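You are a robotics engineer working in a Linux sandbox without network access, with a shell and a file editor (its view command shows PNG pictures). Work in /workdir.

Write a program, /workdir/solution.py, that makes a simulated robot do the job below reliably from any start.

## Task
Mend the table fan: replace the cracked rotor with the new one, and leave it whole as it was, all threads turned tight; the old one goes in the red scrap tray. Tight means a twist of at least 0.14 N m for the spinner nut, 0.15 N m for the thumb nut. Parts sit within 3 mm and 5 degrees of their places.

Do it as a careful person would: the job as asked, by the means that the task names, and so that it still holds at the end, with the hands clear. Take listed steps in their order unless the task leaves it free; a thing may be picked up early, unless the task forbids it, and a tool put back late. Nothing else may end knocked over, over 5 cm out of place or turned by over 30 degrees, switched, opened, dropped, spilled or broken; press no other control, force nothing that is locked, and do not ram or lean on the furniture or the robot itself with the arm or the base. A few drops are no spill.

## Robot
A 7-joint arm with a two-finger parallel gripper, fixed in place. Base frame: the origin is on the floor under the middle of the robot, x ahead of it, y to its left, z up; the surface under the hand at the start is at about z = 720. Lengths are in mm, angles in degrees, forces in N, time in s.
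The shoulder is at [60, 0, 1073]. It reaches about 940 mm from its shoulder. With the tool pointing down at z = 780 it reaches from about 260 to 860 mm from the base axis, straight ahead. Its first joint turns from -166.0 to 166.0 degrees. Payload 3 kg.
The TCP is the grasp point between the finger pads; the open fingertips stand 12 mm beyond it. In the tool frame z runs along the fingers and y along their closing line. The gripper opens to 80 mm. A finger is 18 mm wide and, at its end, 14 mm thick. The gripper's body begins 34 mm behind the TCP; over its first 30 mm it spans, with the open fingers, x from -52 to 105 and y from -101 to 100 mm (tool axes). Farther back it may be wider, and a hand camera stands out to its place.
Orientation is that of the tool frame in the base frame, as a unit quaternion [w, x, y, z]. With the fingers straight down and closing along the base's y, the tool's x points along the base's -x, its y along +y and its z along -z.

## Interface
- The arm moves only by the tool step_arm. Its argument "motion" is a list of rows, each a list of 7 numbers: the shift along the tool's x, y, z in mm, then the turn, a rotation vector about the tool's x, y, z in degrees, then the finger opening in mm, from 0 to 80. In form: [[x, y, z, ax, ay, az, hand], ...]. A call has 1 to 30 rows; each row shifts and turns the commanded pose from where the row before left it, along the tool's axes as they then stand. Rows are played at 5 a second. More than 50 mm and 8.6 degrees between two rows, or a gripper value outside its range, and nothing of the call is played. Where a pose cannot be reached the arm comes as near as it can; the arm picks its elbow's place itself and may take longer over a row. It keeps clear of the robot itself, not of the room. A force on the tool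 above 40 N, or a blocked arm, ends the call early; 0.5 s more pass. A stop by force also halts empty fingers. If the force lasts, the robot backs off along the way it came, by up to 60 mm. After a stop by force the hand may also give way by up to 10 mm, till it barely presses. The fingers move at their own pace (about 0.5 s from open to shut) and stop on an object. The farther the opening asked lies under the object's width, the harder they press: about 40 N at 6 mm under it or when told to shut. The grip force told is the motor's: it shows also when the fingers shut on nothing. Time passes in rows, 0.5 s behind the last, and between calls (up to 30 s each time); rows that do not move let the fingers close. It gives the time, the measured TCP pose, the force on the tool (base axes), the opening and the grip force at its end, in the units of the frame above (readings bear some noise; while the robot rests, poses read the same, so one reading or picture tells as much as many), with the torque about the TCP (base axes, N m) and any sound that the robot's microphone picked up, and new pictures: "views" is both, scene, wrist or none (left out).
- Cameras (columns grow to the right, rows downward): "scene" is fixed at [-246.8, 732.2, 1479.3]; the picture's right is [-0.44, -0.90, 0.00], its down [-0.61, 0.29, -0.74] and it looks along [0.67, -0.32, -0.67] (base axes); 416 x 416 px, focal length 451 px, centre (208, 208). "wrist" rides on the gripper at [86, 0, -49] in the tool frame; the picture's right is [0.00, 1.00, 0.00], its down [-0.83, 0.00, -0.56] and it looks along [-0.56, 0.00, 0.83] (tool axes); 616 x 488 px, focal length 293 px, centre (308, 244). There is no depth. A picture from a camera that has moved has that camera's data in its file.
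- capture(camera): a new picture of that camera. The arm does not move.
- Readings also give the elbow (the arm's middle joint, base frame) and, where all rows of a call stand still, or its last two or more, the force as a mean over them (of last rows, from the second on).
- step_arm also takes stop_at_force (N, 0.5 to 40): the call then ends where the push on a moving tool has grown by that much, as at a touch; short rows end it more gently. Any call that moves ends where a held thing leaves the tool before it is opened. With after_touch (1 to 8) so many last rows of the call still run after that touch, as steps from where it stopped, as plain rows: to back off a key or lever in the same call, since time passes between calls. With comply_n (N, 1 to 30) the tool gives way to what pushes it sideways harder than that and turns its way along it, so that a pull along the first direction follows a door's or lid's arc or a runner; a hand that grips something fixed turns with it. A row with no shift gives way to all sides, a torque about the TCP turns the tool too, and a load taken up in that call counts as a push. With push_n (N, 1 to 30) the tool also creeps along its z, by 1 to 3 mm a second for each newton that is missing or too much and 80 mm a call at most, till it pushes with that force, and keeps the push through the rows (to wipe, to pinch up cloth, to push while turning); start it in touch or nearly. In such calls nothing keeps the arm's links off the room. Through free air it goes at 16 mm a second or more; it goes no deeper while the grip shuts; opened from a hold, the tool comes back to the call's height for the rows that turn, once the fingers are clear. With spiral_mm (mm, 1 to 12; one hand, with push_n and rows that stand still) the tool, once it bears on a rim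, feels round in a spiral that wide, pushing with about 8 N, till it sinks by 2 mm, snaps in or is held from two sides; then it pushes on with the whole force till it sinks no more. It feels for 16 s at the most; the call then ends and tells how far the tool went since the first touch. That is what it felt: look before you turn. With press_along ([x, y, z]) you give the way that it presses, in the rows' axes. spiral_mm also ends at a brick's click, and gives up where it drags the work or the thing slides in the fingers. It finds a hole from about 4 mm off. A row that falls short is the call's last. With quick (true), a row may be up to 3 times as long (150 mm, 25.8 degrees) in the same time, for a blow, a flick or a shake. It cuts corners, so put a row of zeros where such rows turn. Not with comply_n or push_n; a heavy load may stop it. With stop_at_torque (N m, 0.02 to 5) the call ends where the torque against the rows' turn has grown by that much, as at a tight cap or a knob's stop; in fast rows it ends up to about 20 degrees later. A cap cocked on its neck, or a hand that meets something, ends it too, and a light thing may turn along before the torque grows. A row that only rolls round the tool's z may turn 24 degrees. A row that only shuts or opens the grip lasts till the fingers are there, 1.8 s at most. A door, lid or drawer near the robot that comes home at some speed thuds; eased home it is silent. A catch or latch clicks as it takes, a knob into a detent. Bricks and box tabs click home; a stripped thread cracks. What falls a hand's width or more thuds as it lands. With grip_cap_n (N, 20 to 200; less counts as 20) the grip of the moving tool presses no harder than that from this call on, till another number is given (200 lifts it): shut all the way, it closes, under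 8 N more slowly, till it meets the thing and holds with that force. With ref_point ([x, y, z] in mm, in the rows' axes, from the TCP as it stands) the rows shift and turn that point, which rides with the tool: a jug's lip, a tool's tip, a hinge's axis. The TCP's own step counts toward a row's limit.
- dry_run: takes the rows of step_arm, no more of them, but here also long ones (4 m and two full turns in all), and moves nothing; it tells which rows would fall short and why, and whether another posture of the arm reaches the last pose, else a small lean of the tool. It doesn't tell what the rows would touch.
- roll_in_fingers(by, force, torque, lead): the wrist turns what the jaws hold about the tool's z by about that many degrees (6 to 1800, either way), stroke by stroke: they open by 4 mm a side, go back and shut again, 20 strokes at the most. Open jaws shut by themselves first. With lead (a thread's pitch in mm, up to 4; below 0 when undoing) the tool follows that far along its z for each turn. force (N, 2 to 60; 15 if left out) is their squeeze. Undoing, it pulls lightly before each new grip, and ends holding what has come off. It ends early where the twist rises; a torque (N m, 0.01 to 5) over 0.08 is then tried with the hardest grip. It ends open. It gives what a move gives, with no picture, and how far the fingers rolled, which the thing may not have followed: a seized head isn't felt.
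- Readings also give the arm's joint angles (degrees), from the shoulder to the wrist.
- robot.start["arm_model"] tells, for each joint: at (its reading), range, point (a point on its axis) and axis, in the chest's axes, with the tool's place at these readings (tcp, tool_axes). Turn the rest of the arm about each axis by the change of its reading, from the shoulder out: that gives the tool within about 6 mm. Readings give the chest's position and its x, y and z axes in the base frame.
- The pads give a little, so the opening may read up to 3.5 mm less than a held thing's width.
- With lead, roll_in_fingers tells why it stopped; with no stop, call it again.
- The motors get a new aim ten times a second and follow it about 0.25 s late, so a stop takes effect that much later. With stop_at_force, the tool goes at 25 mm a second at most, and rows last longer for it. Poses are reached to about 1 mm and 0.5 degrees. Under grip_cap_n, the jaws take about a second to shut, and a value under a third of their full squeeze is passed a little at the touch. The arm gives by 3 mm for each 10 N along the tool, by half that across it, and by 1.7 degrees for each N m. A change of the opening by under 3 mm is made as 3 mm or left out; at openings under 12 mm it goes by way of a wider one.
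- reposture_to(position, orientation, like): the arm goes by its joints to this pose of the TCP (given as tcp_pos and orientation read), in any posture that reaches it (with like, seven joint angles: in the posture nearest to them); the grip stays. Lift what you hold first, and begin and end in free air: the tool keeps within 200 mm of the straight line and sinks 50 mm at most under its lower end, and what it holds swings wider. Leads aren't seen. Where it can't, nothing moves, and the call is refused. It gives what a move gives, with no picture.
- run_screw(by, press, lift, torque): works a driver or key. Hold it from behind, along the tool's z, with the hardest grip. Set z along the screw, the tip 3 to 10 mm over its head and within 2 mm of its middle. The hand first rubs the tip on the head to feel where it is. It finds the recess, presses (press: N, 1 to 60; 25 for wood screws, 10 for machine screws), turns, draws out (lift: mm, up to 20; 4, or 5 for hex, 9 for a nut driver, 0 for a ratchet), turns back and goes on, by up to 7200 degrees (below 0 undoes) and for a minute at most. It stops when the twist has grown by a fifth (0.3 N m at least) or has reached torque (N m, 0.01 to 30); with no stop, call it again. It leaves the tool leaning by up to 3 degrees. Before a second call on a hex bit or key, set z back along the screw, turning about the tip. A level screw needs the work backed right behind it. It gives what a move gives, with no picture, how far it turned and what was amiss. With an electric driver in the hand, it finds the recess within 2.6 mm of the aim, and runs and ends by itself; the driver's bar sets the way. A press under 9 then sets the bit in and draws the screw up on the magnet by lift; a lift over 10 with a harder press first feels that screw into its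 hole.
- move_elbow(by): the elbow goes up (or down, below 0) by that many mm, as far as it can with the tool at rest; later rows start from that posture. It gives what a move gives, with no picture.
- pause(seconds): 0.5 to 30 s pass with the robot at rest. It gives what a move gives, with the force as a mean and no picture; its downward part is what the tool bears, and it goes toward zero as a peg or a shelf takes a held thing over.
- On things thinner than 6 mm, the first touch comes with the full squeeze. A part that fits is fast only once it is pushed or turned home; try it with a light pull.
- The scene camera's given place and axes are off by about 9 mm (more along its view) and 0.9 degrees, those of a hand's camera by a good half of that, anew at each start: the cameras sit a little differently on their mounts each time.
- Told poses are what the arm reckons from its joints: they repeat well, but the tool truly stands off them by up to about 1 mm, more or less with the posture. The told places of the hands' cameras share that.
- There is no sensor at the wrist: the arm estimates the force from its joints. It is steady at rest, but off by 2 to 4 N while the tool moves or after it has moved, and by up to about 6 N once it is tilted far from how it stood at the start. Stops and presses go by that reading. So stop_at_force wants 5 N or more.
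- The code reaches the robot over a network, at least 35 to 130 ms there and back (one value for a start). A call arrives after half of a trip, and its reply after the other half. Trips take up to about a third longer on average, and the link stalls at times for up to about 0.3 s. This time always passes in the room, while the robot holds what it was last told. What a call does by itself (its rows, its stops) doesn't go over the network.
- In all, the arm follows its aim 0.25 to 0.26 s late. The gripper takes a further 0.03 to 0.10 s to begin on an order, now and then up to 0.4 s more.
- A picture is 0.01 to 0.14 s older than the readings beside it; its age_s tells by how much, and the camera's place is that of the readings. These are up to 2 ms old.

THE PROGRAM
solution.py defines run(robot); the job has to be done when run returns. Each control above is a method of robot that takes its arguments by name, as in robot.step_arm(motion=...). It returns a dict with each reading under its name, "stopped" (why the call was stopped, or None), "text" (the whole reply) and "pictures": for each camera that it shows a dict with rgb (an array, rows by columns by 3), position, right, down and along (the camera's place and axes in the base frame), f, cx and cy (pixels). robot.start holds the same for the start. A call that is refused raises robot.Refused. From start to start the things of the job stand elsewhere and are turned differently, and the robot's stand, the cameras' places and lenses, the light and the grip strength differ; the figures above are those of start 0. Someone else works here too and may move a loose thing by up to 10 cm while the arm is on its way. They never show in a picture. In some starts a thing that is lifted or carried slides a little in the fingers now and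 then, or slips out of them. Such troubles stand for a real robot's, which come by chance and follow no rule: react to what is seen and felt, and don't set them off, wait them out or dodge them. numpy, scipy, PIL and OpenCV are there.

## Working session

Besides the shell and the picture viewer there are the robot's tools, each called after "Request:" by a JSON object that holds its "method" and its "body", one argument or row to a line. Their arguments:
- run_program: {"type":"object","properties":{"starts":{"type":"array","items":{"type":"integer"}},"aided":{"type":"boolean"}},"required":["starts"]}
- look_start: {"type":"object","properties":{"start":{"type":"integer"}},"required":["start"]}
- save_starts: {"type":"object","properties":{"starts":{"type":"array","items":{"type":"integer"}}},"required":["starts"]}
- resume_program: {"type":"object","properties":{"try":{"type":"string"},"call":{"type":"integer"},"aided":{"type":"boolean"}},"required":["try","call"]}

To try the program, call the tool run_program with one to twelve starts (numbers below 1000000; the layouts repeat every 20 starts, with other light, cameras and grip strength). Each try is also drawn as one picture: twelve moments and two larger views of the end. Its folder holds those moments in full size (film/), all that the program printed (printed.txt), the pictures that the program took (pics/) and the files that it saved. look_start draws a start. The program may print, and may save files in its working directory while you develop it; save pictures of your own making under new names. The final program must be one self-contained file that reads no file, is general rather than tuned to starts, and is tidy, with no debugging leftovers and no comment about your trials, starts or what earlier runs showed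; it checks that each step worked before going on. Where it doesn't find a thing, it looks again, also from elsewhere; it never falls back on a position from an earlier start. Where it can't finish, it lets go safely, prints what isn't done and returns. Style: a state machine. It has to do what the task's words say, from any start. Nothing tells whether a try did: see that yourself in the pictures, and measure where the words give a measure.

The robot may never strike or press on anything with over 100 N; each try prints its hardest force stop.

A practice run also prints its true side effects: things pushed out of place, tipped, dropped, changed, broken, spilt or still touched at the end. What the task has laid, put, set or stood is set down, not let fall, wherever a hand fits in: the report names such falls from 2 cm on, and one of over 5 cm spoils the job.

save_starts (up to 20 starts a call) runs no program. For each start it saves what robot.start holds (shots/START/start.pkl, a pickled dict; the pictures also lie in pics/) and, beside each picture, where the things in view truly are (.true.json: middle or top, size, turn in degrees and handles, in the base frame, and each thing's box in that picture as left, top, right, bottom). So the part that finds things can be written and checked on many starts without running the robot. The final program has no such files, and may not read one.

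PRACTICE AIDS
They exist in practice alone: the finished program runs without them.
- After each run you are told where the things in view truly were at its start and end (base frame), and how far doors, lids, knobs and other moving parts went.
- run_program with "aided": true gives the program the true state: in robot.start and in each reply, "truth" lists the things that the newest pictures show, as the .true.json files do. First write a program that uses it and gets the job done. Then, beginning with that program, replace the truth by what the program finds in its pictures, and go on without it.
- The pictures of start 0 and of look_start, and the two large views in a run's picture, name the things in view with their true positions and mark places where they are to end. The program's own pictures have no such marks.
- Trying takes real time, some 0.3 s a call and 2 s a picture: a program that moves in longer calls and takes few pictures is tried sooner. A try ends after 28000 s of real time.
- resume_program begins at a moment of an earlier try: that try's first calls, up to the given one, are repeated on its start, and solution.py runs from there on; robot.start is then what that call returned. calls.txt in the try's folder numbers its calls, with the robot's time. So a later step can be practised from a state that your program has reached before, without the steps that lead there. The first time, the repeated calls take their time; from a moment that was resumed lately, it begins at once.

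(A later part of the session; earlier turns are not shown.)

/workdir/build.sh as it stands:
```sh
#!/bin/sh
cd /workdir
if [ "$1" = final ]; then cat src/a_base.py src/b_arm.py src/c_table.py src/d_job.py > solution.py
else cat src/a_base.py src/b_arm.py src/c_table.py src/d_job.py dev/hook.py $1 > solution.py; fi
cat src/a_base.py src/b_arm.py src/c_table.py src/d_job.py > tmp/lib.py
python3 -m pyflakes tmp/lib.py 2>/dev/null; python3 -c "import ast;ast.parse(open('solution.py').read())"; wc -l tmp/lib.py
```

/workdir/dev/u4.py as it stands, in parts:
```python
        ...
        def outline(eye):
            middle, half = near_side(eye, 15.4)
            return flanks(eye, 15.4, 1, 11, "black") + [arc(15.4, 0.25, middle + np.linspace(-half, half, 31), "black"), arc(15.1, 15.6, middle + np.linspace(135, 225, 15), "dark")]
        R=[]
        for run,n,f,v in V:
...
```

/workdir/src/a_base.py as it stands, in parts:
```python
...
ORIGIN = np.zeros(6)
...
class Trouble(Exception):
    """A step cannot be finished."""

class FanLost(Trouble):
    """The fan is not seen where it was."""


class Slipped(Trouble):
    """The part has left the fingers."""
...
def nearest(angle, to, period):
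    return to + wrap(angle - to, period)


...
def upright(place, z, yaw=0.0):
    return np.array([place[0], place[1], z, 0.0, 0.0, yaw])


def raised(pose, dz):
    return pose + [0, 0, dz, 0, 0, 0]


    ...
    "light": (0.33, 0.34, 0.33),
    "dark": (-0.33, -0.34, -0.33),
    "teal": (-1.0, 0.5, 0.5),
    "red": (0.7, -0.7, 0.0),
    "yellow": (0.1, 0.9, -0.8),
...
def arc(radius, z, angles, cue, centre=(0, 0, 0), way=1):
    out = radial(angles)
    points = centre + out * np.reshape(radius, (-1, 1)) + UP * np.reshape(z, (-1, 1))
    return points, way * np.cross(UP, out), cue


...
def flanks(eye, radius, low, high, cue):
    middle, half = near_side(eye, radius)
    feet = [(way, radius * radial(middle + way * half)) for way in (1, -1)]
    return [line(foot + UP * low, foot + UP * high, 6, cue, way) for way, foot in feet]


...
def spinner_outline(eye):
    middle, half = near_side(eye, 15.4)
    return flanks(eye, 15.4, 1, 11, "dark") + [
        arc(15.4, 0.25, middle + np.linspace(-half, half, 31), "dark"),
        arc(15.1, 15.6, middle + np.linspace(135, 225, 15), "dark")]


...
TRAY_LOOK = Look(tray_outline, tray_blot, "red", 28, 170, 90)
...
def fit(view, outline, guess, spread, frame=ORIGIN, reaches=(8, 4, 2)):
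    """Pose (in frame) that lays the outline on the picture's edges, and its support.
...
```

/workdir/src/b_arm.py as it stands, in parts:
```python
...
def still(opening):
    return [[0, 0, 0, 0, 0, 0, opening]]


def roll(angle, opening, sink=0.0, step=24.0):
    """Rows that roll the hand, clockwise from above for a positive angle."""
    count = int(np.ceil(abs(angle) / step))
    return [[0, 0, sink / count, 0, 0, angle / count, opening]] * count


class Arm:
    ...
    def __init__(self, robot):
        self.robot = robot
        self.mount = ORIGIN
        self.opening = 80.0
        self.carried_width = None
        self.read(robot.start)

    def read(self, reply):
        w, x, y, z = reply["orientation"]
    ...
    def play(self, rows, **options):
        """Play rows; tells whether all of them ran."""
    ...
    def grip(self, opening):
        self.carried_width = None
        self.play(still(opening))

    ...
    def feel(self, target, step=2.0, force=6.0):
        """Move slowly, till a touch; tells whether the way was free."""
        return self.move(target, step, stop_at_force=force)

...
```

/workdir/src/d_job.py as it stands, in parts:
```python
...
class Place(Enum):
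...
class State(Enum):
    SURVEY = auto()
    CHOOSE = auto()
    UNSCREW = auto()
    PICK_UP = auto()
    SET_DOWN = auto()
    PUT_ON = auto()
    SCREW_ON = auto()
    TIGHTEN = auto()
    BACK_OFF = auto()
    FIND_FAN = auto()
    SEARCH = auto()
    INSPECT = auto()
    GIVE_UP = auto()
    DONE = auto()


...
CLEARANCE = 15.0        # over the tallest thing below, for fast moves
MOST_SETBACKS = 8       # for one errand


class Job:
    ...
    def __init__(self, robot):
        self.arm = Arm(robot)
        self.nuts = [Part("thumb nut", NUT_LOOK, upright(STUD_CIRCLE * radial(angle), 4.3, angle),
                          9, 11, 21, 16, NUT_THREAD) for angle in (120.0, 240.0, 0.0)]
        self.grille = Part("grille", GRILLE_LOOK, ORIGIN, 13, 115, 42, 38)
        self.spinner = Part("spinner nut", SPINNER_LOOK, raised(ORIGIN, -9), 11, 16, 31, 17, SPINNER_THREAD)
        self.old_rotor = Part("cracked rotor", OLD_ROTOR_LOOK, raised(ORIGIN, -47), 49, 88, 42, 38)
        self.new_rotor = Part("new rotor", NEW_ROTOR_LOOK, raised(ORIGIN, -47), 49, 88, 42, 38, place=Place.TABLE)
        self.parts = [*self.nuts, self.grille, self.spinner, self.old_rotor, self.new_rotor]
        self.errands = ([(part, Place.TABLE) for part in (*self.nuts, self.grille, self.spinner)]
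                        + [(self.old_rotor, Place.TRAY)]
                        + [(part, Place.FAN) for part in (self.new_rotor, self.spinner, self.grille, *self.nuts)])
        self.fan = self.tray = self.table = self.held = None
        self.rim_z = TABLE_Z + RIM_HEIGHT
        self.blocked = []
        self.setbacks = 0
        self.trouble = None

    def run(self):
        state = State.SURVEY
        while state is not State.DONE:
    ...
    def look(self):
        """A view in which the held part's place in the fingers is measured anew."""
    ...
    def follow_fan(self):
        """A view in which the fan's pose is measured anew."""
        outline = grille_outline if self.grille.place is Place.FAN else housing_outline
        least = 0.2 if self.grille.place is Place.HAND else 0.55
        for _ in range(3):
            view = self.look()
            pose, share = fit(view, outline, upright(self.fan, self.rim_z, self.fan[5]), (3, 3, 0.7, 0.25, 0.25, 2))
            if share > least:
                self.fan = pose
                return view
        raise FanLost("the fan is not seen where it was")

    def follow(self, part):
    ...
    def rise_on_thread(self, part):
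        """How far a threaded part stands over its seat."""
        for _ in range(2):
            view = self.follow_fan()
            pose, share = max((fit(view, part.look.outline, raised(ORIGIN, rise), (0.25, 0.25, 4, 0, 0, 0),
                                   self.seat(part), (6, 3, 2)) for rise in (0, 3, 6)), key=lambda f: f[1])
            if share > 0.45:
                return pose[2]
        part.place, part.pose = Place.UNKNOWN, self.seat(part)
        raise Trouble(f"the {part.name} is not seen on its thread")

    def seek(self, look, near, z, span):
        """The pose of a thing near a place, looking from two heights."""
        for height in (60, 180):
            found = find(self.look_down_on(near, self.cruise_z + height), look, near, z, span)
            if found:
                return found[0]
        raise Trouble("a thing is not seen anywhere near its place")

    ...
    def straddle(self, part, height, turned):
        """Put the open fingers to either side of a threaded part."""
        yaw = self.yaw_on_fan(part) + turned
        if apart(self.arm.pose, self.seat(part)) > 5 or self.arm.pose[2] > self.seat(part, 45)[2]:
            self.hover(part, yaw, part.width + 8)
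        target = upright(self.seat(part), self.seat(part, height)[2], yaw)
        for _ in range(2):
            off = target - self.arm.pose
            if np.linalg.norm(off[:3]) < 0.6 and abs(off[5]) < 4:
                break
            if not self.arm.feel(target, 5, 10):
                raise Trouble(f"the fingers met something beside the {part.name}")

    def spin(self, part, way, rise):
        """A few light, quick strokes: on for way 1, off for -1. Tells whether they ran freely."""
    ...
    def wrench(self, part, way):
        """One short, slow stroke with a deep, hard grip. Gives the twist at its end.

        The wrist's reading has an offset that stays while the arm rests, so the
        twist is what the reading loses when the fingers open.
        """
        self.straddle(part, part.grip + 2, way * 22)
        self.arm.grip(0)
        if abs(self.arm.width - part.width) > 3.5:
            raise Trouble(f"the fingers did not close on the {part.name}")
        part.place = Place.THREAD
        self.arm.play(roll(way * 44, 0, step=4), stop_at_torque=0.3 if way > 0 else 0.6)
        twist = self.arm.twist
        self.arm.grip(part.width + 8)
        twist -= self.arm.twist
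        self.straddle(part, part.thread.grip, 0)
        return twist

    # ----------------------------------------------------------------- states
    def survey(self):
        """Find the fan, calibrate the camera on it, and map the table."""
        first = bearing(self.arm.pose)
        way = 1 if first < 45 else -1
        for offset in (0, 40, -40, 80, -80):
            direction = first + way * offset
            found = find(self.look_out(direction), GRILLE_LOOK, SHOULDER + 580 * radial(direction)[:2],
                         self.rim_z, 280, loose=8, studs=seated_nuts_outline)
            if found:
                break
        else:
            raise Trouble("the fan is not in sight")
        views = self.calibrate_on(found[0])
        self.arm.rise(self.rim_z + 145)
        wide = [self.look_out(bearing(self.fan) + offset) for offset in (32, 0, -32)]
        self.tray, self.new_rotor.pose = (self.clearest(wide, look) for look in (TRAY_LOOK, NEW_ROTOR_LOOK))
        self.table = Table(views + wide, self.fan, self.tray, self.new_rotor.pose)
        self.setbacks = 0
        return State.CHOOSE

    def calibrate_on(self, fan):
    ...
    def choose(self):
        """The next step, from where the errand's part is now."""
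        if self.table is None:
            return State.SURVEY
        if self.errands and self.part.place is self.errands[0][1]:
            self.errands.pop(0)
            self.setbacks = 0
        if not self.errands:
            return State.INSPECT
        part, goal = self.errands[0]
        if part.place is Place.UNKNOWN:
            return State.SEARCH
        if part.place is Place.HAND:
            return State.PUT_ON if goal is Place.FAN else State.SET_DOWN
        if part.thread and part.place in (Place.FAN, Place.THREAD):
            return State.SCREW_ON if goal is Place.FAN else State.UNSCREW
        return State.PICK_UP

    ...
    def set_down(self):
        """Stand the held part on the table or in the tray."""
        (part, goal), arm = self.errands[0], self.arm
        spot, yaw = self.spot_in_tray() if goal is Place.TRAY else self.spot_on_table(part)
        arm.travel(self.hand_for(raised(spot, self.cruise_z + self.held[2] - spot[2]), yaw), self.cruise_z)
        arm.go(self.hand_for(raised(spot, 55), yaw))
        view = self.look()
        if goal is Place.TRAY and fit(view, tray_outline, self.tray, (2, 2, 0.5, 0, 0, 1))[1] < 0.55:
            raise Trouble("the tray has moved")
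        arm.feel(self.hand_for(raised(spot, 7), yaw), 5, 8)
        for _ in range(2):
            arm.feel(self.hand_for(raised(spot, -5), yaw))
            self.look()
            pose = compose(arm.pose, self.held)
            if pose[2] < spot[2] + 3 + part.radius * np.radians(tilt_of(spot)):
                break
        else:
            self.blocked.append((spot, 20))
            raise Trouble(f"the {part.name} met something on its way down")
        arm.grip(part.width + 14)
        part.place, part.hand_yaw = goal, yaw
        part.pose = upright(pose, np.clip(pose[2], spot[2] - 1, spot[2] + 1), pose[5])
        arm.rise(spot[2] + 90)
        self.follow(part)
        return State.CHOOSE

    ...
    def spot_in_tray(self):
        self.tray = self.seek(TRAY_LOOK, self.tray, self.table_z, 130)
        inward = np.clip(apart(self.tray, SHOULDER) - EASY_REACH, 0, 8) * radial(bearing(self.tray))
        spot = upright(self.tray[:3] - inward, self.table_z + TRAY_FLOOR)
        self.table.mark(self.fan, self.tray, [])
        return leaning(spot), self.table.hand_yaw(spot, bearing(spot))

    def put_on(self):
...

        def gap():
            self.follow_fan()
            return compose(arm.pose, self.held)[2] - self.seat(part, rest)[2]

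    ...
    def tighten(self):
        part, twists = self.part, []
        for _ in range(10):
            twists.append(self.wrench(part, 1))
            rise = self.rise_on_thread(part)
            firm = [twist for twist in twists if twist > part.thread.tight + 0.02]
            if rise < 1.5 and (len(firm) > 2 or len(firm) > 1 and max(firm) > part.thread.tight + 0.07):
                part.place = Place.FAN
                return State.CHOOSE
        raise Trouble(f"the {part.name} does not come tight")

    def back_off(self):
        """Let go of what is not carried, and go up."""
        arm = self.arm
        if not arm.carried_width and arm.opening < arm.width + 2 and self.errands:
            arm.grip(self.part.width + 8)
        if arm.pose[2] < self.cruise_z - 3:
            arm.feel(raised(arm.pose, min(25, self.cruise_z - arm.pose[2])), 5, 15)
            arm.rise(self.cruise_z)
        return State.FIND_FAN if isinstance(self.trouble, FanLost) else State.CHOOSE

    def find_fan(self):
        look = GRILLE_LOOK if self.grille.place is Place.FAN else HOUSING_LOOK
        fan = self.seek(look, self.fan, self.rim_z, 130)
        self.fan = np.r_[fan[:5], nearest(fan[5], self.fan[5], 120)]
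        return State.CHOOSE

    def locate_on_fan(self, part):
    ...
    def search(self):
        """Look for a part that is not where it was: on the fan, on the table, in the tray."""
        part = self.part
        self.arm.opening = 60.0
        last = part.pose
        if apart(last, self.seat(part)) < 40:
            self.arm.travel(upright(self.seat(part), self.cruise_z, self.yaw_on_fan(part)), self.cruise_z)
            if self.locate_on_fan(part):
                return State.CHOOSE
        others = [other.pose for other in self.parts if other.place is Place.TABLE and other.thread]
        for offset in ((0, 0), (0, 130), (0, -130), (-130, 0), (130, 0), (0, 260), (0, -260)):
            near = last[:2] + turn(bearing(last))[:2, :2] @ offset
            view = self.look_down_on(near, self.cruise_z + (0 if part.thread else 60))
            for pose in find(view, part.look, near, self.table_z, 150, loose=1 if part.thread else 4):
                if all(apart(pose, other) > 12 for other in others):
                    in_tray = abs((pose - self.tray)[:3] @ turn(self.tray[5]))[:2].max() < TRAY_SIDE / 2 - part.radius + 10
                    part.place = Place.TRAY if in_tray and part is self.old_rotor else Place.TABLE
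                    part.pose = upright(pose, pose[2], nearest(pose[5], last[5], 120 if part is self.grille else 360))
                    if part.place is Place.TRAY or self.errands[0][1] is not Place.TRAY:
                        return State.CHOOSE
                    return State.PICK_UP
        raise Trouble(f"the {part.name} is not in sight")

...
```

```bash
cd /workdir && grep -h "fit set_down tray" runs/009_start*/log.txt; for s in 13 2 9; do awk '/^PUT_ON.*spinner/,/^TIGHTEN/' runs/009_start$s/log.txt | grep -v "fit rise\|fit look\|follow_fan" | cut -c1-165 | head -24; echo; done; grep -h "22rt" runs/009_start*/log.txt | grep STOP | awk '{print $0}' | grep -o "b8[0-9]*" | sort | uniq -c
```

```text
      fit set_down tray [594.6 158.8 720.1   0.0  -0.0  50.1] 0.90
      fit set_down tray [575.6 157.3 719.6   0.0  -0.0  44.6] 1.00
      fit set_down tray [726.3 246.4 720.1  -0.0   0.0  36.6] 1.00
      fit set_down tray [494.8 199.6 720.1  -0.0   0.0  61.7] 1.00
      fit set_down tray [733.5 242.4 719.5  -0.0  -0.0  63.4] 0.46
      fit set_down tray [722.4 248.1 719.7  -0.0   0.0  63.5] 0.41
      fit set_down tray [711.2 253.6 719.7  -0.0   0.0  63.4] 0.42
      fit set_down tray [747.6 235.3 719.3   0.0   0.0  63.4] 0.96
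PUT_ON #358 rt3324 spinner nut HAND > FAN
  #359 721s 13r [422.2 372.7 930.8   0.1  -0.2 210.5] F [-2.5  1.6 -0.9] Tz-0.07 w31.1 ff32.7 T(423 373 b914 y-62 t0) 
  #360 722s LOOK117 [422.3 372.7 930.9   0.2  -0.3 211.0] F [-1.8  2.2  0.4] Tz-0.15 w31.1 ff33.0 T(423 373 b915 y-61 t0) 
  #361 725s 11rf [423.6 372.9 880.6   0.2  -0.3 210.9] F [0.5 2.0 2.4] Tz0.0 w31.1 ff33.2 T(424 373 b864 y-61 t0) 
  #362 726s LOOK118 [423.6 372.9 880.8   0.2  -0.3 210.9] F [0.7 2.0 2.4] Tz0.0 w31.1 ff32.9 T(424 373 b864 y-61 t0) 
  #363 727s 1rf [422.5 371.9 879.8   0.3   0.2 210.4] F [-1.4  0.6  1.2] Tz0.0 w31.1 ff33.3 T(423 372 b863 y-62 t0) 
  #364 728s LOOK119 [422.5 371.9 880.0   0.3   0.2 210.4] F [-1.4  0.9  1.4] Tz0.01 w31.1 ff33.1 T(423 372 b863 y-62 t0) 
  #365 728s 1rf [422.4 371.8 879.9   0.2  -0.3 210.9] F [-1.4  2.4  1.3] Tz-0.12 w31.1 ff33.4 T(423 372 b863 y-62 t0) 
  #366 729s LOOK120 [422.4 371.9 879.9   0.2  -0.3 210.9] F [-1.5  2.4  1.2] Tz-0.12 w31.1 ff33.1 T(423 372 b863 y-62 t0) 
  #367 730s 1rf [423.5 371.9 881.0   0.2  -0.3 210.9] F [-0.8  3.1  0.8] Tz-0.06 w31.1 ff33.2 T(424 372 b864 y-62 t0) 
  #368 731s LOOK121 [423.5 372.7 880.9   0.2  -0.3 210.9] F [-1.1  2.2  1.4] Tz0.08 w31.1 ff32.8 T(424 373 b864 y-61 t0) 
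  #369 732s 1rf [423.1 371.8 880.7   0.2  -0.3 210.9] F [-0.7  2.2  0.0] Tz0.01 w31.1 ff32.8 T(424 372 b864 y-62 t0) 
  #370 733s LOOK122 [423.1 371.8 880.6   0.2  -0.3 210.9] F [-0.7  2.3  0.3] Tz0.0 w31.1 ff33.9 T(424 372 b864 y-62 t0) 
  #371 734s 1rf [423.5 371.7 879.6  -0.3  -0.2 210.5] F [-0.3  2.8 -0.1] Tz0.09 w31.1 ff33.4 T(424 372 b863 y-62 t0) 
  #372 736s 8rf [423.4 372.3 870.2   0.2  -0.3 210.9] F [-1.3  2.6  2.4] Tz0.22 w31.1 ff32.6 T(423 372 b854 y-59 t0) STOP stopped in row 8: the force on the tool cha
  #373 737s LOOK123 [423.4 372.3 870.2   0.2  -0.3 210.9] F [-1.3  2.8  2.5] Tz0.22 w31.1 ff33.1 T(423 372 b854 y-59 t0) 
SCREW_ON #373 rt3428 spinner nut HAND > FAN
  #374 742s 22rt [423.3 372.3 869.3   0.3   0.1 211.2] F [ 0.0  2.6 -0.7] Tz0.02 w39.4 ff0.0 T(423 372 b853 y66 t0) 
  #375 743s LOOK124 [423.0 372.5 869.7   0.3   0.1 210.9] F [-0.9  3.0  0.1] Tz0.02 w39.4 ff0.0 T(423 372 b853 y66 t0) 
    = rise_on_thread 6.48
  #376 744s 1rf [423.4 372.5 868.7  -0.2  -0.2 210.7] F [-1.6  2.2 -0.2] Tz0.06 w39.4 ff0.1 T(423 372 b853 y66 t0) 
  #377 745s 1rf [422.3 372.6 869.8  -0.2  -0.2 210.7] F [-2.4  2.3 -0.8] Tz0.02 w39.4 ff0.0 T(423 372 b853 y66 t0) 
  #378 750s 22rt [422.2 372.6 868.1   0.0  -0.1 210.9] F [-2.1  1.1  0.0] Tz-0.03 w39.4 ff0.0 T(423 372 b852 y-164 t0) 
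  #379 751s LOOK125 [421.9 372.8 868.2   0.0  -0.1 210.7] F [-2.1  1.4 -0.5] Tz-0.1 w39.4 ff0.1 T(423 372 b852 y-164 t0) 

PUT_ON #372 rt3644 spinner nut HAND > FAN
  #373 770s 14r [525.1 469.6 929.4   0.4   0.2 210.3] F [ 0.3 -1.1 -1.0] Tz0.03 w30.4 ff40.3 T(523 469 b912 y-46 t0) 
  #374 771s 1r [525.3 470.7 931.1   0.5  -0.4 210.5] F [-0.5 -0.9 -1.6] Tz0.07 w30.4 ff41.0 T(523 470 b914 y-45 t0) 
  #375 772s LOOK123 [525.5 470.5 931.4   0.4  -0.2 210.4] F [-0.4 -0.3 -1.3] Tz0.1 w30.4 ff40.6 T(524 470 b914 y-45 t0) 
  #376 775s 11rf [525.6 471.0 880.3  -0.1  -0.1 210.4] F [-0.4 -2.7  0.7] Tz0.06 w30.4 ff41.1 T(524 470 b863 y-45 t0) 
  #377 776s LOOK124 [525.6 471.0 880.5  -0.1  -0.1 210.4] F [-0.4 -2.8  0.5] Tz0.09 w30.4 ff40.6 T(524 470 b863 y-45 t0) 
  #378 778s 9rf [525.8 471.5 870.9   0.3  -0.2 210.4] F [0.2 0.3 2.2] Tz0.08 w30.4 ff40.7 T(524 471 b854 y-45 t0) STOP stopped in row 9: the force on the tool change
  #379 779s LOOK125 [525.8 471.5 870.9   0.3  -0.2 210.4] F [0.3 0.2 2.2] Tz0.06 w30.4 ff40.4 T(524 471 b854 y-45 t0) 
SCREW_ON #379 rt3703 spinner nut HAND > FAN
  #380 785s 22rt [526.0 470.6 870.5   0.3  -0.2 210.5] F [-0.2 -0.6 -0.1] Tz0.07 w38.4 ff0.1 T(524 471 b853 y76 t0) 
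  #381 786s LOOK126 [525.9 470.8 870.6   0.3  -0.2 210.3] F [-0.1 -0.6 -0.4] Tz0.07 w38.4 ff0.0 T(524 471 b853 y76 t0) 
    = rise_on_thread 6.62
  #382 787s 1rf [525.0 470.8 869.5   0.3  -0.2 210.3] F [-0.1  0.1 -0.3] Tz0.05 w38.4 ff0.2 T(524 471 b853 y76 t0) 
  #383 793s 22rt [524.8 471.1 868.0   0.2   0.1 210.7] F [ 0.6 -0.9 -0.3] Tz0.09 w38.8 ff0.0 T(524 471 b852 y-161 t0) 
  #384 794s LOOK127 [524.7 471.2 868.0   0.0  -0.1 210.4] F [ 1.0 -1.2 -0.6] Tz0.13 w38.8 ff0.1 T(524 471 b852 y-161 t0) 
    = rise_on_thread 5.79
  #385 794s 1rf [524.9 470.6 869.5   0.0   0.4 210.4] F [ 0.1 -1.1 -0.8] Tz0.11 w38.8 ff0.0 T(524 471 b852 y-161 t0) 
  #386 800s 22rt [525.5 470.5 868.0  -0.2   0.2 210.6] F [ 0.7 -0.4  0.3] Tz0.08 w39.0 ff0.0 T(524 471 b851 y-33 t0) 
  #387 801s LOOK128 [525.4 470.2 868.2  -0.0   0.1 210.3] F [0.6 0.7 0.1] Tz0.05 w39.0 ff0.1 T(524 471 b851 y-33 t0) 
    = rise_on_thread 4.97
  #388 808s 22rt [525.6 470.2 867.2  -0.1   0.2 210.6] F [ 1.6 -0.6  0.2] Tz-0.03 w38.8 ff0.0 T(524 471 b851 y91 t0) 
  #389 808s LOOK129 [525.3 470.4 867.3  -0.1   0.2 210.4] F [ 1.3 -0.7  0.2] Tz-0.02 w38.8 ff0.0 T(524 471 b851 y91 t0) 
    = rise_on_thread 4.13
  #390 816s 22rt [525.6 470.3 866.2  -0.3   0.4 210.9] F [ 0.8 -0.3 -0.3] Tz-0.07 w39.2 ff0.1 T(524 471 b850 y-145 t0) 

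PUT_ON #359 rt3386 spinner nut HAND > FAN
  #360 710s 8r [414.8 369.7 930.6   0.0   0.3 211.1] F [ 0.8  0.3 -0.1] Tz0.05 w30.5 ff40.8 T(415 370 b914 y-83 t0) 
  #361 710s LOOK116 [414.4 369.5 930.5  -0.1   0.2 211.2] F [0.7 0.3 0.1] Tz-0.01 w30.5 ff41.1 T(414 369 b914 y-83 t0) 
  #362 711s 1r [416.4 370.2 931.5  -0.1   0.2 211.2] F [ 0.4  0.6 -0.3] Tz0.0 w30.5 ff41.0 T(416 370 b915 y-83 t0) 
  #363 714s 11rf [416.6 369.8 880.0   0.1  -0.3 211.2] F [-0.2  0.0 -0.4] Tz0.03 w30.5 ff41.5 T(417 370 b863 y-83 t0) 
  #364 715s LOOK117 [416.6 369.9 880.2   0.1  -0.3 211.2] F [-0.3 -0.1 -0.4] Tz0.03 w30.5 ff41.0 T(417 370 b864 y-83 t0) 
  #365 716s 1rf [416.5 369.9 879.0   0.1  -0.3 211.2] F [-0.4  0.2 -0.7] Tz-0.06 w30.5 ff40.8 T(417 370 b862 y-83 t0) 
  #366 716s LOOK118 [416.5 369.9 879.1   0.1  -0.3 211.2] F [-0.4  0.2 -0.6] Tz-0.05 w30.5 ff40.9 T(417 370 b863 y-83 t0) 
  #367 719s 8rf [415.9 370.2 870.4  -0.1   0.2 210.7] F [-0.5 -0.1  1.0] Tz-0.05 w30.5 ff40.5 T(416 370 b854 y-83 t0) STOP stopped in row 8: the force on the tool ch
  #368 719s LOOK119 [415.9 370.2 870.4  -0.1   0.2 210.7] F [-0.1  0.1  0.2] Tz-0.04 w30.5 ff41.3 T(416 370 b854 y-83 t0) 
SCREW_ON #368 rt3457 spinner nut HAND > FAN
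  #369 725s 22rt [415.8 370.3 869.2  -0.1   0.1 211.5] F [ 0.9 -0.8 -0.4] Tz0.03 w39.5 ff0.1 T(416 370 b853 y45 t0) 
  #370 726s LOOK120 [415.9 370.0 869.5  -0.1   0.1 211.0] F [ 0.7 -0.9 -0.7] Tz0.06 w39.5 ff0.1 T(416 370 b853 y45 t0) 
    = rise_on_thread 6.73
  #371 731s 22rt [415.4 370.2 868.4  -0.1   0.3 211.2] F [-0.1  0.4 -0.6] Tz-0.04 w39.0 ff0.1 T(416 370 b852 y171 t0) 
  #372 732s LOOK121 [415.5 369.9 868.4  -0.2   0.2 210.7] F [-0.1  0.5 -0.7] Tz-0.07 w39.0 ff0.1 T(416 370 b852 y171 t0) 
    = rise_on_thread 5.81
  #373 733s 1rf [416.6 370.4 868.3  -0.2   0.3 211.2] F [-0.3  0.6 -0.9] Tz-0.01 w39.0 ff0.1 T(416 370 b852 y171 t0) 
  #374 739s 22rt [416.5 369.6 866.7  -0.1  -0.1 211.7] F [1.3 0.8 0.0] Tz-0.03 w39.2 ff0.0 T(416 370 b851 y-67 t0) 
  #375 740s LOOK122 [416.1 370.5 866.8  -0.1  -0.1 211.2] F [1.0 0.6 0.4] Tz-0.02 w39.2 ff0.1 T(416 370 b851 y-67 t0) 
    = rise_on_thread 5.03
  #376 741s 1rf [416.4 370.8 868.3   0.2   0.2 211.3] F [0.3 1.5 0.2] Tz0.0 w39.2 ff0.1 T(416 370 b851 y-67 t0) 
  #377 742s 1rf [416.4 369.4 867.0  -0.3   0.0 210.9] F [ 0.0  0.7 -0.4] Tz-0.02 w39.2 ff0.0 T(416 370 b851 y-67 t0) 
  #378 748s 22rt [415.8 369.8 866.0  -0.3   0.0 211.2] F [ 0.1  0.0 -0.4] Tz0.05 w38.8 ff0.0 T(416 370 b851 y56 t0) 

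     24 b846
      2 b849
      1 b850
```

```bash
cd /workdir && python3 - <<'EOF'
import re
def sub(path, old, new, count=1):
    s=open(path).read()
    assert s.count(old)>=1, (path, old)
    assert count!=1 or s.count(old)==1, (path, old, s.count(old))
    open(path,'w').write(s.replace(old,new))
A,B,D='src/a_base.py','src/b_arm.py','src/d_job.py'
sub(A,'''    "dark": (-0.33, -0.34, -0.33),
''','''    "dark": (-0.33, -0.34, -0.33),
    "black": (-1.2, -0.5, 0.0),
''')
sub(A,'''    return flanks(eye, 15.4, 1, 11, "dark") + [
        arc(15.4, 0.25, middle + np.linspace(-half, half, 31), "dark"),''','''    return flanks(eye, 15.4, 1, 11, "black") + [
        arc(15.4, 0.25, middle + np.linspace(-half, half, 31), "black"),''')
sub(A,'''class FanLost(Trouble):
    """The fan is not seen where it was."""


''','')
sub(B,'''        self.carried_width = None
        self.play(still(opening))
''','''        self.carried_width = None
        if not self.play(still(opening)):
            self.play(still(opening))
''')
sub(D,'''    FIND_FAN = auto()
''','''    FIND_FAN = auto()
    FIND_TRAY = auto()
''')
sub(D,'''        self.blocked = []
        self.setbacks = 0
        self.trouble = None
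''','''        self.blocked = []
        self.fan_lost = self.tray_lost = False
        self.errands_left = len(self.errands)
        self.setbacks = 0
        self.trouble = None
''')
sub(D,'''        raise FanLost("the fan is not seen where it was")
''','''        self.fan_lost = True
        raise Trouble("the fan is not seen where it was")
''')
sub(D,'''            view = self.follow_fan()
            pose, share = max((fit(view, part.look.outline, raised(ORIGIN, rise), (0.25, 0.25, 4, 0, 0, 0),
                                   self.seat(part), (6, 3, 2)) for rise in (0, 3, 6)), key=lambda f: f[1])
''','''            view = self.follow_fan()
            seat = np.r_[self.seat(part)[:5], view.hand[5]]
            pose, share = max((fit(view, part.look.outline, raised(ORIGIN, rise), (0.25, 0.8, 4, 0, 0, 0),
                                   seat, (6, 3, 2)) for rise in (0, 3, 6)), key=lambda f: f[1])
''')
sub(D,'''        """Put the open fingers to either side of a threaded part."""
''','''        """Put the open fingers to either side of a threaded part.

        A small offset is left as it is: each grip draws the loose fan to the
        fingers' middle, and chasing it would walk the fan across the table.
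        """
''')
sub(D,'''        target = upright(self.seat(part), self.seat(part, height)[2], yaw)
        for _ in range(2):
            off = target - self.arm.pose
            if np.linalg.norm(off[:3]) < 0.6 and abs(off[5]) < 4:
                break
            if not self.arm.feel(target, 5, 10):
''','''        target = upright(self.seat(part), self.seat(part, height)[2], yaw)
        for _ in range(2):
            off = target - self.arm.pose
            if np.hypot(*off[:2]) < 1.5:
                off[:2] = 0
            if np.linalg.norm(off[:3]) < 1.2 and abs(off[5]) < 4:
                break
            if not self.arm.feel(self.arm.pose + off, 5, 10):
''')
sub(D,'''        """One short, slow stroke with a deep, hard grip. Gives the twist at its end.

        The wrist's reading has an offset that stays while the arm rests, so the
        twist is what the reading loses when the fingers open.
        """''','''        """One short, slow stroke with a deep, hard grip. Gives the twist that it reached.

        Where the fingers slip first, that is what the wrist's reading loses as they open.
        """''')
sub(D,'''        self.arm.play(roll(way * 44, 0, step=4), stop_at_torque=0.3 if way > 0 else 0.6)
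        twist = self.arm.twist
        self.arm.grip(part.width + 8)
        twist -= self.arm.twist
        self.straddle(part, part.thread.grip, 0)
        return twist
''','''        limit = TIGHTENING_TWIST if way > 0 else 2 * TIGHTENING_TWIST
        self.arm.play(roll(way * 44, 0, step=4), stop_at_torque=limit)
        reached, loaded = "torque" in (self.arm.stopped or ""), self.arm.twist
        self.arm.grip(part.width + 8)
        twist = limit if reached else way * (self.arm.twist - loaded)
        self.straddle(part, part.thread.grip, 0)
        return twist
''')
sub(D,'''MOST_SETBACKS = 8       # for one errand
''','''TIGHTENING_TWIST = 0.3  # N m
MOST_SETBACKS = 6       # for one errand
''')
sub(D,'''            self.errands.pop(0)
            self.setbacks = 0
        if not self.errands:
            return State.INSPECT
        part, goal = self.errands[0]
''','''            self.errands.pop(0)
        if len(self.errands) < self.errands_left:
            self.errands_left, self.setbacks = len(self.errands), 0
        if self.fan_lost or self.tray_lost:
            if not self.arm.carried_width or self.part.thread:
                return State.FIND_FAN if self.fan_lost else State.FIND_TRAY
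            if self.errands[0][1] is not Place.TABLE:       # a wide part in the hand blocks the view
                self.errands.insert(0, (self.part, Place.TABLE))
        if not self.errands:
            return State.INSPECT
        part, goal = self.errands[0]
''')
sub(D,'''        if goal is Place.TRAY and fit(view, tray_outline, self.tray, (2, 2, 0.5, 0, 0, 1))[1] < 0.55:
            raise Trouble("the tray has moved")
''','''        if goal is Place.TRAY and fit(view, tray_outline, self.tray, (2, 2, 0.5, 0, 0, 1))[1] < 0.6:
            self.tray_lost = True
            raise Trouble("the tray is not seen where it was")
''')
sub(D,'''        self.tray = self.seek(TRAY_LOOK, self.tray, self.table_z, 130)
        inward''','''        inward''')
sub(D,'''        def gap():
            self.follow_fan()
''','''        def gap():
            self.look()
''')
sub(D,'''        for _ in range(10):
            twists.append(self.wrench(part, 1))
            rise = self.rise_on_thread(part)
            firm = [twist for twist in twists if twist > part.thread.tight + 0.02]
            if rise < 1.5 and (len(firm) > 2 or len(firm) > 1 and max(firm) > part.thread.tight + 0.07):
                part.place = Place.FAN
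''','''        for _ in range(10):
            twists.append(self.wrench(part, 1))
            seated = self.rise_on_thread(part) < 1.2
            if seated and len(twists) > 2 and np.mean(twists[-3:]) > part.thread.tight + 0.04:
                part.place = Place.FAN
''')
sub(D,'''        return State.FIND_FAN if isinstance(self.trouble, FanLost) else State.CHOOSE
''','''        return State.CHOOSE
''')
sub(D,'''        self.fan = np.r_[fan[:5], nearest(fan[5], self.fan[5], 120)]
        return State.CHOOSE
''','''        self.fan, self.fan_lost = np.r_[fan[:5], nearest(fan[5], self.fan[5], 120)], False
        return State.CHOOSE

    def find_tray(self):
        self.tray, self.tray_lost = self.seek(TRAY_LOOK, self.tray, self.table_z, 130), False
        return State.CHOOSE
''')
sub(D,'''        for height in (60, 180):''','''        for height in (180, 60):''')
EOF
grep -n "twist\|torque" dev/mock.py; cat dev/mock.py | head -80
```

```text
25:            return dict(tcp_pos=s.p[:3].copy(),orientation=[q[3],*q[:3]],gripper_width=s.h.w if s.h else s.o,stopped=st,wrist_torque=[0,0,s.tz],pictures={'wrist':None},**{'joint angles':[0]*6+[j]})
31:        def step_arm(s,motion,stop_at_force=None,stop_at_torque=None,**k):
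46:                    if s.tz and stop_at_torque: return s.rep('torque')
import sys,pickle,random; sys.path.insert(0,'tmp'); sys.path.insert(0,'dev')
import lib; from lib import *
import m1
def make(s,slip=0.,seed=0,mover=0.):
    rnd=random.Random(seed)
    V,fan=m1.load(s); _,_,tray,rot=pickle.load(open('tmp/tables.pkl','rb'))[s]
    table=Table(V,fan,tray,rot); fan=upright(fan,855,45.)
    class O:
        def __init__(s,look,pose,w,top,pitch=0,travel=0,seat=None): s.look,s.pose,s.w,s.top,s.pitch,s.travel,s.seat=look,pose,w,top,pitch,travel,seat; s.rise=0 if pitch else None; s.tw=.2
    seats=[compose(fan,upright(114*radial(a),4.3)) for a in (0.,120.,240.)]
    W=[O(NUT_LOOK,p.copy(),21,15,1,6,p) for p in seats]+[O(GRILLE_LOOK,fan.copy(),42,40),O(SPINNER_LOOK,raised(fan,-9),31,19,1.25,7,raised(fan,-9)),O(OLD_ROTOR_LOOK,raised(fan,-47),42,38),O(NEW_ROTOR_LOOK,upright(rot,720),42,38)]
    fixed=[O(HOUSING_LOOK,fan,0,0),O(TRAY_LOOK,upright(tray,720,tray[5]),0,0)]
    def floor(o):
        if o.look is NUT_LOOK:
            for p in seats:
                if apart(p,o.pose)<2: return p[2]+6,p
        elif apart(o.pose,fan)<2: return {GRILLE_LOOK:855,SPINNER_LOOK:853}.get(o.look,808),raised(fan,-9)
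        return (724 if apart(o.pose,tray)<100 else 720),None
    class R:
        class Refused(Exception): pass
        def __init__(s): s.p=upright([360,330],1060,0); s.o=80; s.h=None; s.t=0; s.n=0; s.tz=0; s.start=s.rep(None)
        def rep(s,st):
            q=Rotation.from_matrix(axes_of(s.p)@FLIP).as_quat(); j=bearing(s.p)-s.p[5]
            assert -205<j<115,('roll',j); assert apart(s.p,SHOULDER)<800+3.6*tilt_of(s.p),('reach',s.p)
            return dict(tcp_pos=s.p[:3].copy(),orientation=[q[3],*q[:3]],gripper_width=s.h.w if s.h else s.o,stopped=st,wrist_torque=[0,0,s.tz],pictures={'wrist':None},**{'joint angles':[0]*6+[j]})
        def drop(s):
            o=s.h; s.h=None; s.tz=0
            if o.rise is None:
                z,p=floor(o); o.pose=upright(o.pose,z,o.pose[5])
                if o.pitch and p is not None: o.rise=o.travel; o.seat=p; o.pose[:2]=p[:2]
        def step_arm(s,motion,stop_at_force=None,stop_at_torque=None,**k):
            assert 1<=len(motion)<=30; s.t+=.6; s.n+=1
            for r in motion:
                r=np.array(r); pure=not r[[0,1,3,4]].any(); s.t+=.2+.4*(r[6]!=s.o)
                assert np.linalg.norm(r[:3])<=50 and np.linalg.norm(r[3:6])<=(24 if pure else 8.6) and 0<=r[6]<=80,r
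                s.o=r[6]
                if s.h and s.o>s.h.w: s.drop()
                if not s.h:
                    for o in W:
                        if s.o<o.w and apart(o.pose,s.p)<5+tilt_of(s.p) and -5<s.p[2]-o.pose[2]-o.top<10: s.h=o; s.rel=relative(s.p,o.pose)
                T=axes_of(s.p)@FLIP; p=pose_of(s.p[:3]+T@r[:3],T@Rotation.from_rotvec(r[3:6],degrees=True).as_matrix()@FLIP,s.p[5]); o=s.h
                if o and o.pitch and o.rise is None and floor(o)[1] is not None and o.pose[2]<floor(o)[0]+.1 and p[5]<s.p[5]-10: o.rise=o.travel; o.seat=floor(o)[1]
                if o and o.rise is not None and not(o.rise>=o.travel and p[2]>s.p[2]+1):
                    if p[2]>s.p[2]+1: return s.rep('force')
                    o.rise=np.clip(o.rise-o.pitch*(s.p[5]-p[5])/360,0,o.travel); o.pose=raised(o.seat,o.rise); s.tz=.3*(o.rise==0 and p[5]<s.p[5]); s.p=p; s.rel=relative(p,o.pose)
                    if s.tz and stop_at_torque: return s.rep('torque')
                    continue
                s.p=p
                if o:
                    o.rise=None; o.pose=compose(p,s.rel); z,_=floor(o)
                    if o.pose[2]<z: assert stop_at_force; s.p=raised(p,z-o.pose[2]); o.pose=compose(s.p,s.rel); return s.rep('force')
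                    if rnd.random()<slip and apart(o.pose,fan)>200: s.drop(); return s.rep('left')
                elif rnd.random()<mover:
                    for o in W:
                        if o.pose[2]<721 and apart(o.pose,p)<20 and p[2]>o.pose[2]+o.top+15: o.pose[:2]+=[rnd.uniform(-60,60),rnd.uniform(-60,60)]
            return s.rep(None)
    class Vw:
        def __init__(s,pic,hand,w,m): s.hand=hand
        def mask(s,*a): pass
    def ffit(view,outline,guess,spread,frame=ORIGIN,reaches=None):
        g=compose(frame,guess); o=min([o for o in W+fixed if o.look.outline is outline],key=lambda o:np.linalg.norm((o.pose-g)[:3]))
        if np.linalg.norm((o.pose-g)[:3])>12: return guess,.1
        p=relative(frame,o.pose); p[5]=nearest(p[5],guess[5],120) if spread[5] else guess[5]; return p,.9
    def ffind(view,look,near,z,span,least=0,**k): return [o.pose.copy() for o in W+fixed if o.look is look and apart(o.pose,near)<span*1.2 and abs(o.pose[2]-z)<6]
    lib.View=Vw; lib.fit=ffit; lib.find=ffind; lib.scan=ffind; lib.refine=lambda v,l,r,**k:(r,.9); lib.support=lambda *a:.9; lib.calibrate=lambda v,g:(ORIGIN,fan.copy(),.1); lib.Table=lambda *a:table
    lib.Job.clearest=lambda s,v,look:ffind(None,look,fan,720,500)[0]
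    r=R(); j=lib.Job(r); tr=[]
    ob=j.back_off
    def bo(): tr.append(str(j.trouble)); return ob()
    j.back_off=bo; j.run(); print(s,f'{r.t:.0f}s',r.n,'calls',[o.rise for o in W if o.pitch],tr)
if __name__=='__main__':
    for s in (2,16,8,1): make(s)
    for k in range(4): make(3,.03,k,.1)
```

```bash
cd /workdir && sed -i 's/s.tz=.3\*/s.tz=-.3*/' dev/mock.py && python3 - <<'EOF'
s=open('src/d_job.py').read()
old='''                    if part.place is Place.TRAY or self.errands[0][1] is not Place.TRAY:
                        return State.CHOOSE
                    return State.PICK_UP
'''
assert old in s
open('src/d_job.py','w').write(s.replace(old,'''                    return State.CHOOSE
'''))
EOF
./build.sh && python3 dev/mock.py; nproc
```

```text
1359 tmp/lib.py
The fan has its new rotor and is closed tight; the cracked rotor lies in the tray.
2 1152s 537 calls [np.float64(0.0), np.float64(0.0), np.float64(0.0), np.float64(0.0)] []
The fan has its new rotor and is closed tight; the cracked rotor lies in the tray.
16 1141s 537 calls [np.float64(0.0), np.float64(0.0), np.float64(0.0), np.float64(0.0)] []
The fan has its new rotor and is closed tight; the cracked rotor lies in the tray.
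8 1150s 537 calls [np.float64(0.0), np.float64(0.0), np.float64(0.0), np.float64(0.0)] []
The fan has its new rotor and is closed tight; the cracked rotor lies in the tray.
1 1147s 537 calls [np.float64(0.0), np.float64(0.0), np.float64(0.0), np.float64(0.0)] []
Stopped, because the thumb nut is not seen where it was. Not done:
- the thumb nut is still to go to the fan
3 1254s 652 calls [None, np.float64(0.0), np.float64(0.0), np.float64(0.0)] ['the part has slipped out of the fingers', 'the part has slipped out of the fingers', 'the part has slipped out of the fingers', 'the new rotor is not seen where it was', 'the new rotor is not seen where it was', 'the new rotor is not seen where it was', 'the new rotor is not seen where it was', 'the new rotor is not seen where it was', 'the new rotor is not seen where it was', 'the spinner nut is not seen where it was', 'the spinner nut is not seen where it was', 'the spinner nut is not seen where it was', 'the grille is not seen where it was', 'the grille is not seen where it was', 'the thumb nut is not seen where it was', 'the thumb nut is not seen where it was', 'the thumb nut is not seen where it was', 'the thumb nut is not seen where it was', 'the thumb nut is not seen where it was', 'the thumb nut is not seen where it was', 'the thumb nut is not seen where it was', 'the thumb nut is not seen where it was', 'the thumb nut is not seen where it was', 'the thumb nut is not seen where it was', 'the thumb nut is not seen where it was', 'the thumb nut is not seen where it was', 'the thumb nut is not seen where it was']
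Stopped, because the thumb nut is not seen where it was. Not done:
- the thumb nut is still to go to the fan
3 1309s 705 calls [None, np.float64(0.0), np.float64(0.0), np.float64(0.0)] ['the part has slipped out of the fingers', 'the thumb nut is not seen where it was', 'the part has slipped out of the fingers', 'the new rotor is not seen where it was', 'the new rotor is not seen where it was', 'the new rotor is not seen where it was', 'the new rotor is not seen where it was', 'the part has slipped out of the fingers', 'the spinner nut is not seen where it was', 'the grille is not seen where it was', 'the grille is not seen where it was', 'the grille is not seen where it was', 'the grille is not seen where it was', 'the thumb nut is not seen where it was', 'the thumb nut is not seen where it was', 'the thumb nut is not seen where it was', 'the thumb nut is not seen where it was', 'the thumb nut is not seen where it was', 'the part has slipped out of the fingers', 'the thumb nut is not seen where it was', 'the thumb nut is not seen where it was', 'the thumb nut is not seen where it was', 'the thumb nut is not seen where it was', 'the thumb nut is not seen where it was', 'the thumb nut is not seen where it was', 'the thumb nut is not seen where it was', 'the thumb nut is not seen where it was', 'the thumb nut is not seen where it was', 'the thumb nut is not seen where it was', 'the thumb nut is not seen where it was']
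Stopped, because the thumb nut is not seen where it was. Not done:
- the thumb nut is still to go to the fan
- the thumb nut is still to go to the fan
- the thumb nut is still to go to the fan
3 900s 460 calls [None, None, None, np.float64(0.0)] ['the part has slipped out of the fingers', 'the part has slipped out of the fingers', 'the new rotor is not seen where it was', 'the new rotor is not seen where it was', 'the new rotor is not seen where it was', 'the new rotor is not seen where it was', 'the new rotor is not seen where it was', 'the grille is not seen where it was', 'the thumb nut is not seen where it was', 'the thumb nut is not seen where it was', 'the thumb nut is not seen where it was', 'the thumb nut is not seen where it was', 'the thumb nut is not seen where it was', 'the thumb nut is not seen where it was', 'the thumb nut is not seen where it was', 'the thumb nut is not seen where it was']
Stopped, because the spinner nut is not seen where it was. Not done:
- the spinner nut is still to go to the fan
- the grille is still to go to the fan
- the thumb nut is still to go to the fan
- the thumb nut is still to go to the fan
- the thumb nut is still to go to the fan
3 685s 328 calls [None, None, None, None] ['the part has slipped out of the fingers', 'the part has slipped out of the fingers', 'the part has slipped out of the fingers', 'the part has slipped out of the fingers', 'the spinner nut is not seen where it was', 'the spinner nut is not seen where it was', 'the spinner nut is not seen where it was', 'the spinner nut is not seen where it was', 'the spinner nut is not seen where it was', 'the spinner nut is not seen where it was', 'the spinner nut is not seen where it was', 'the spinner nut is not seen where it was']
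2
```

```bash
cd /workdir && echo "MOST_SETBACKS = 3" >> dev/hook.py && ./build.sh
```

```text
1359 tmp/lib.py
```

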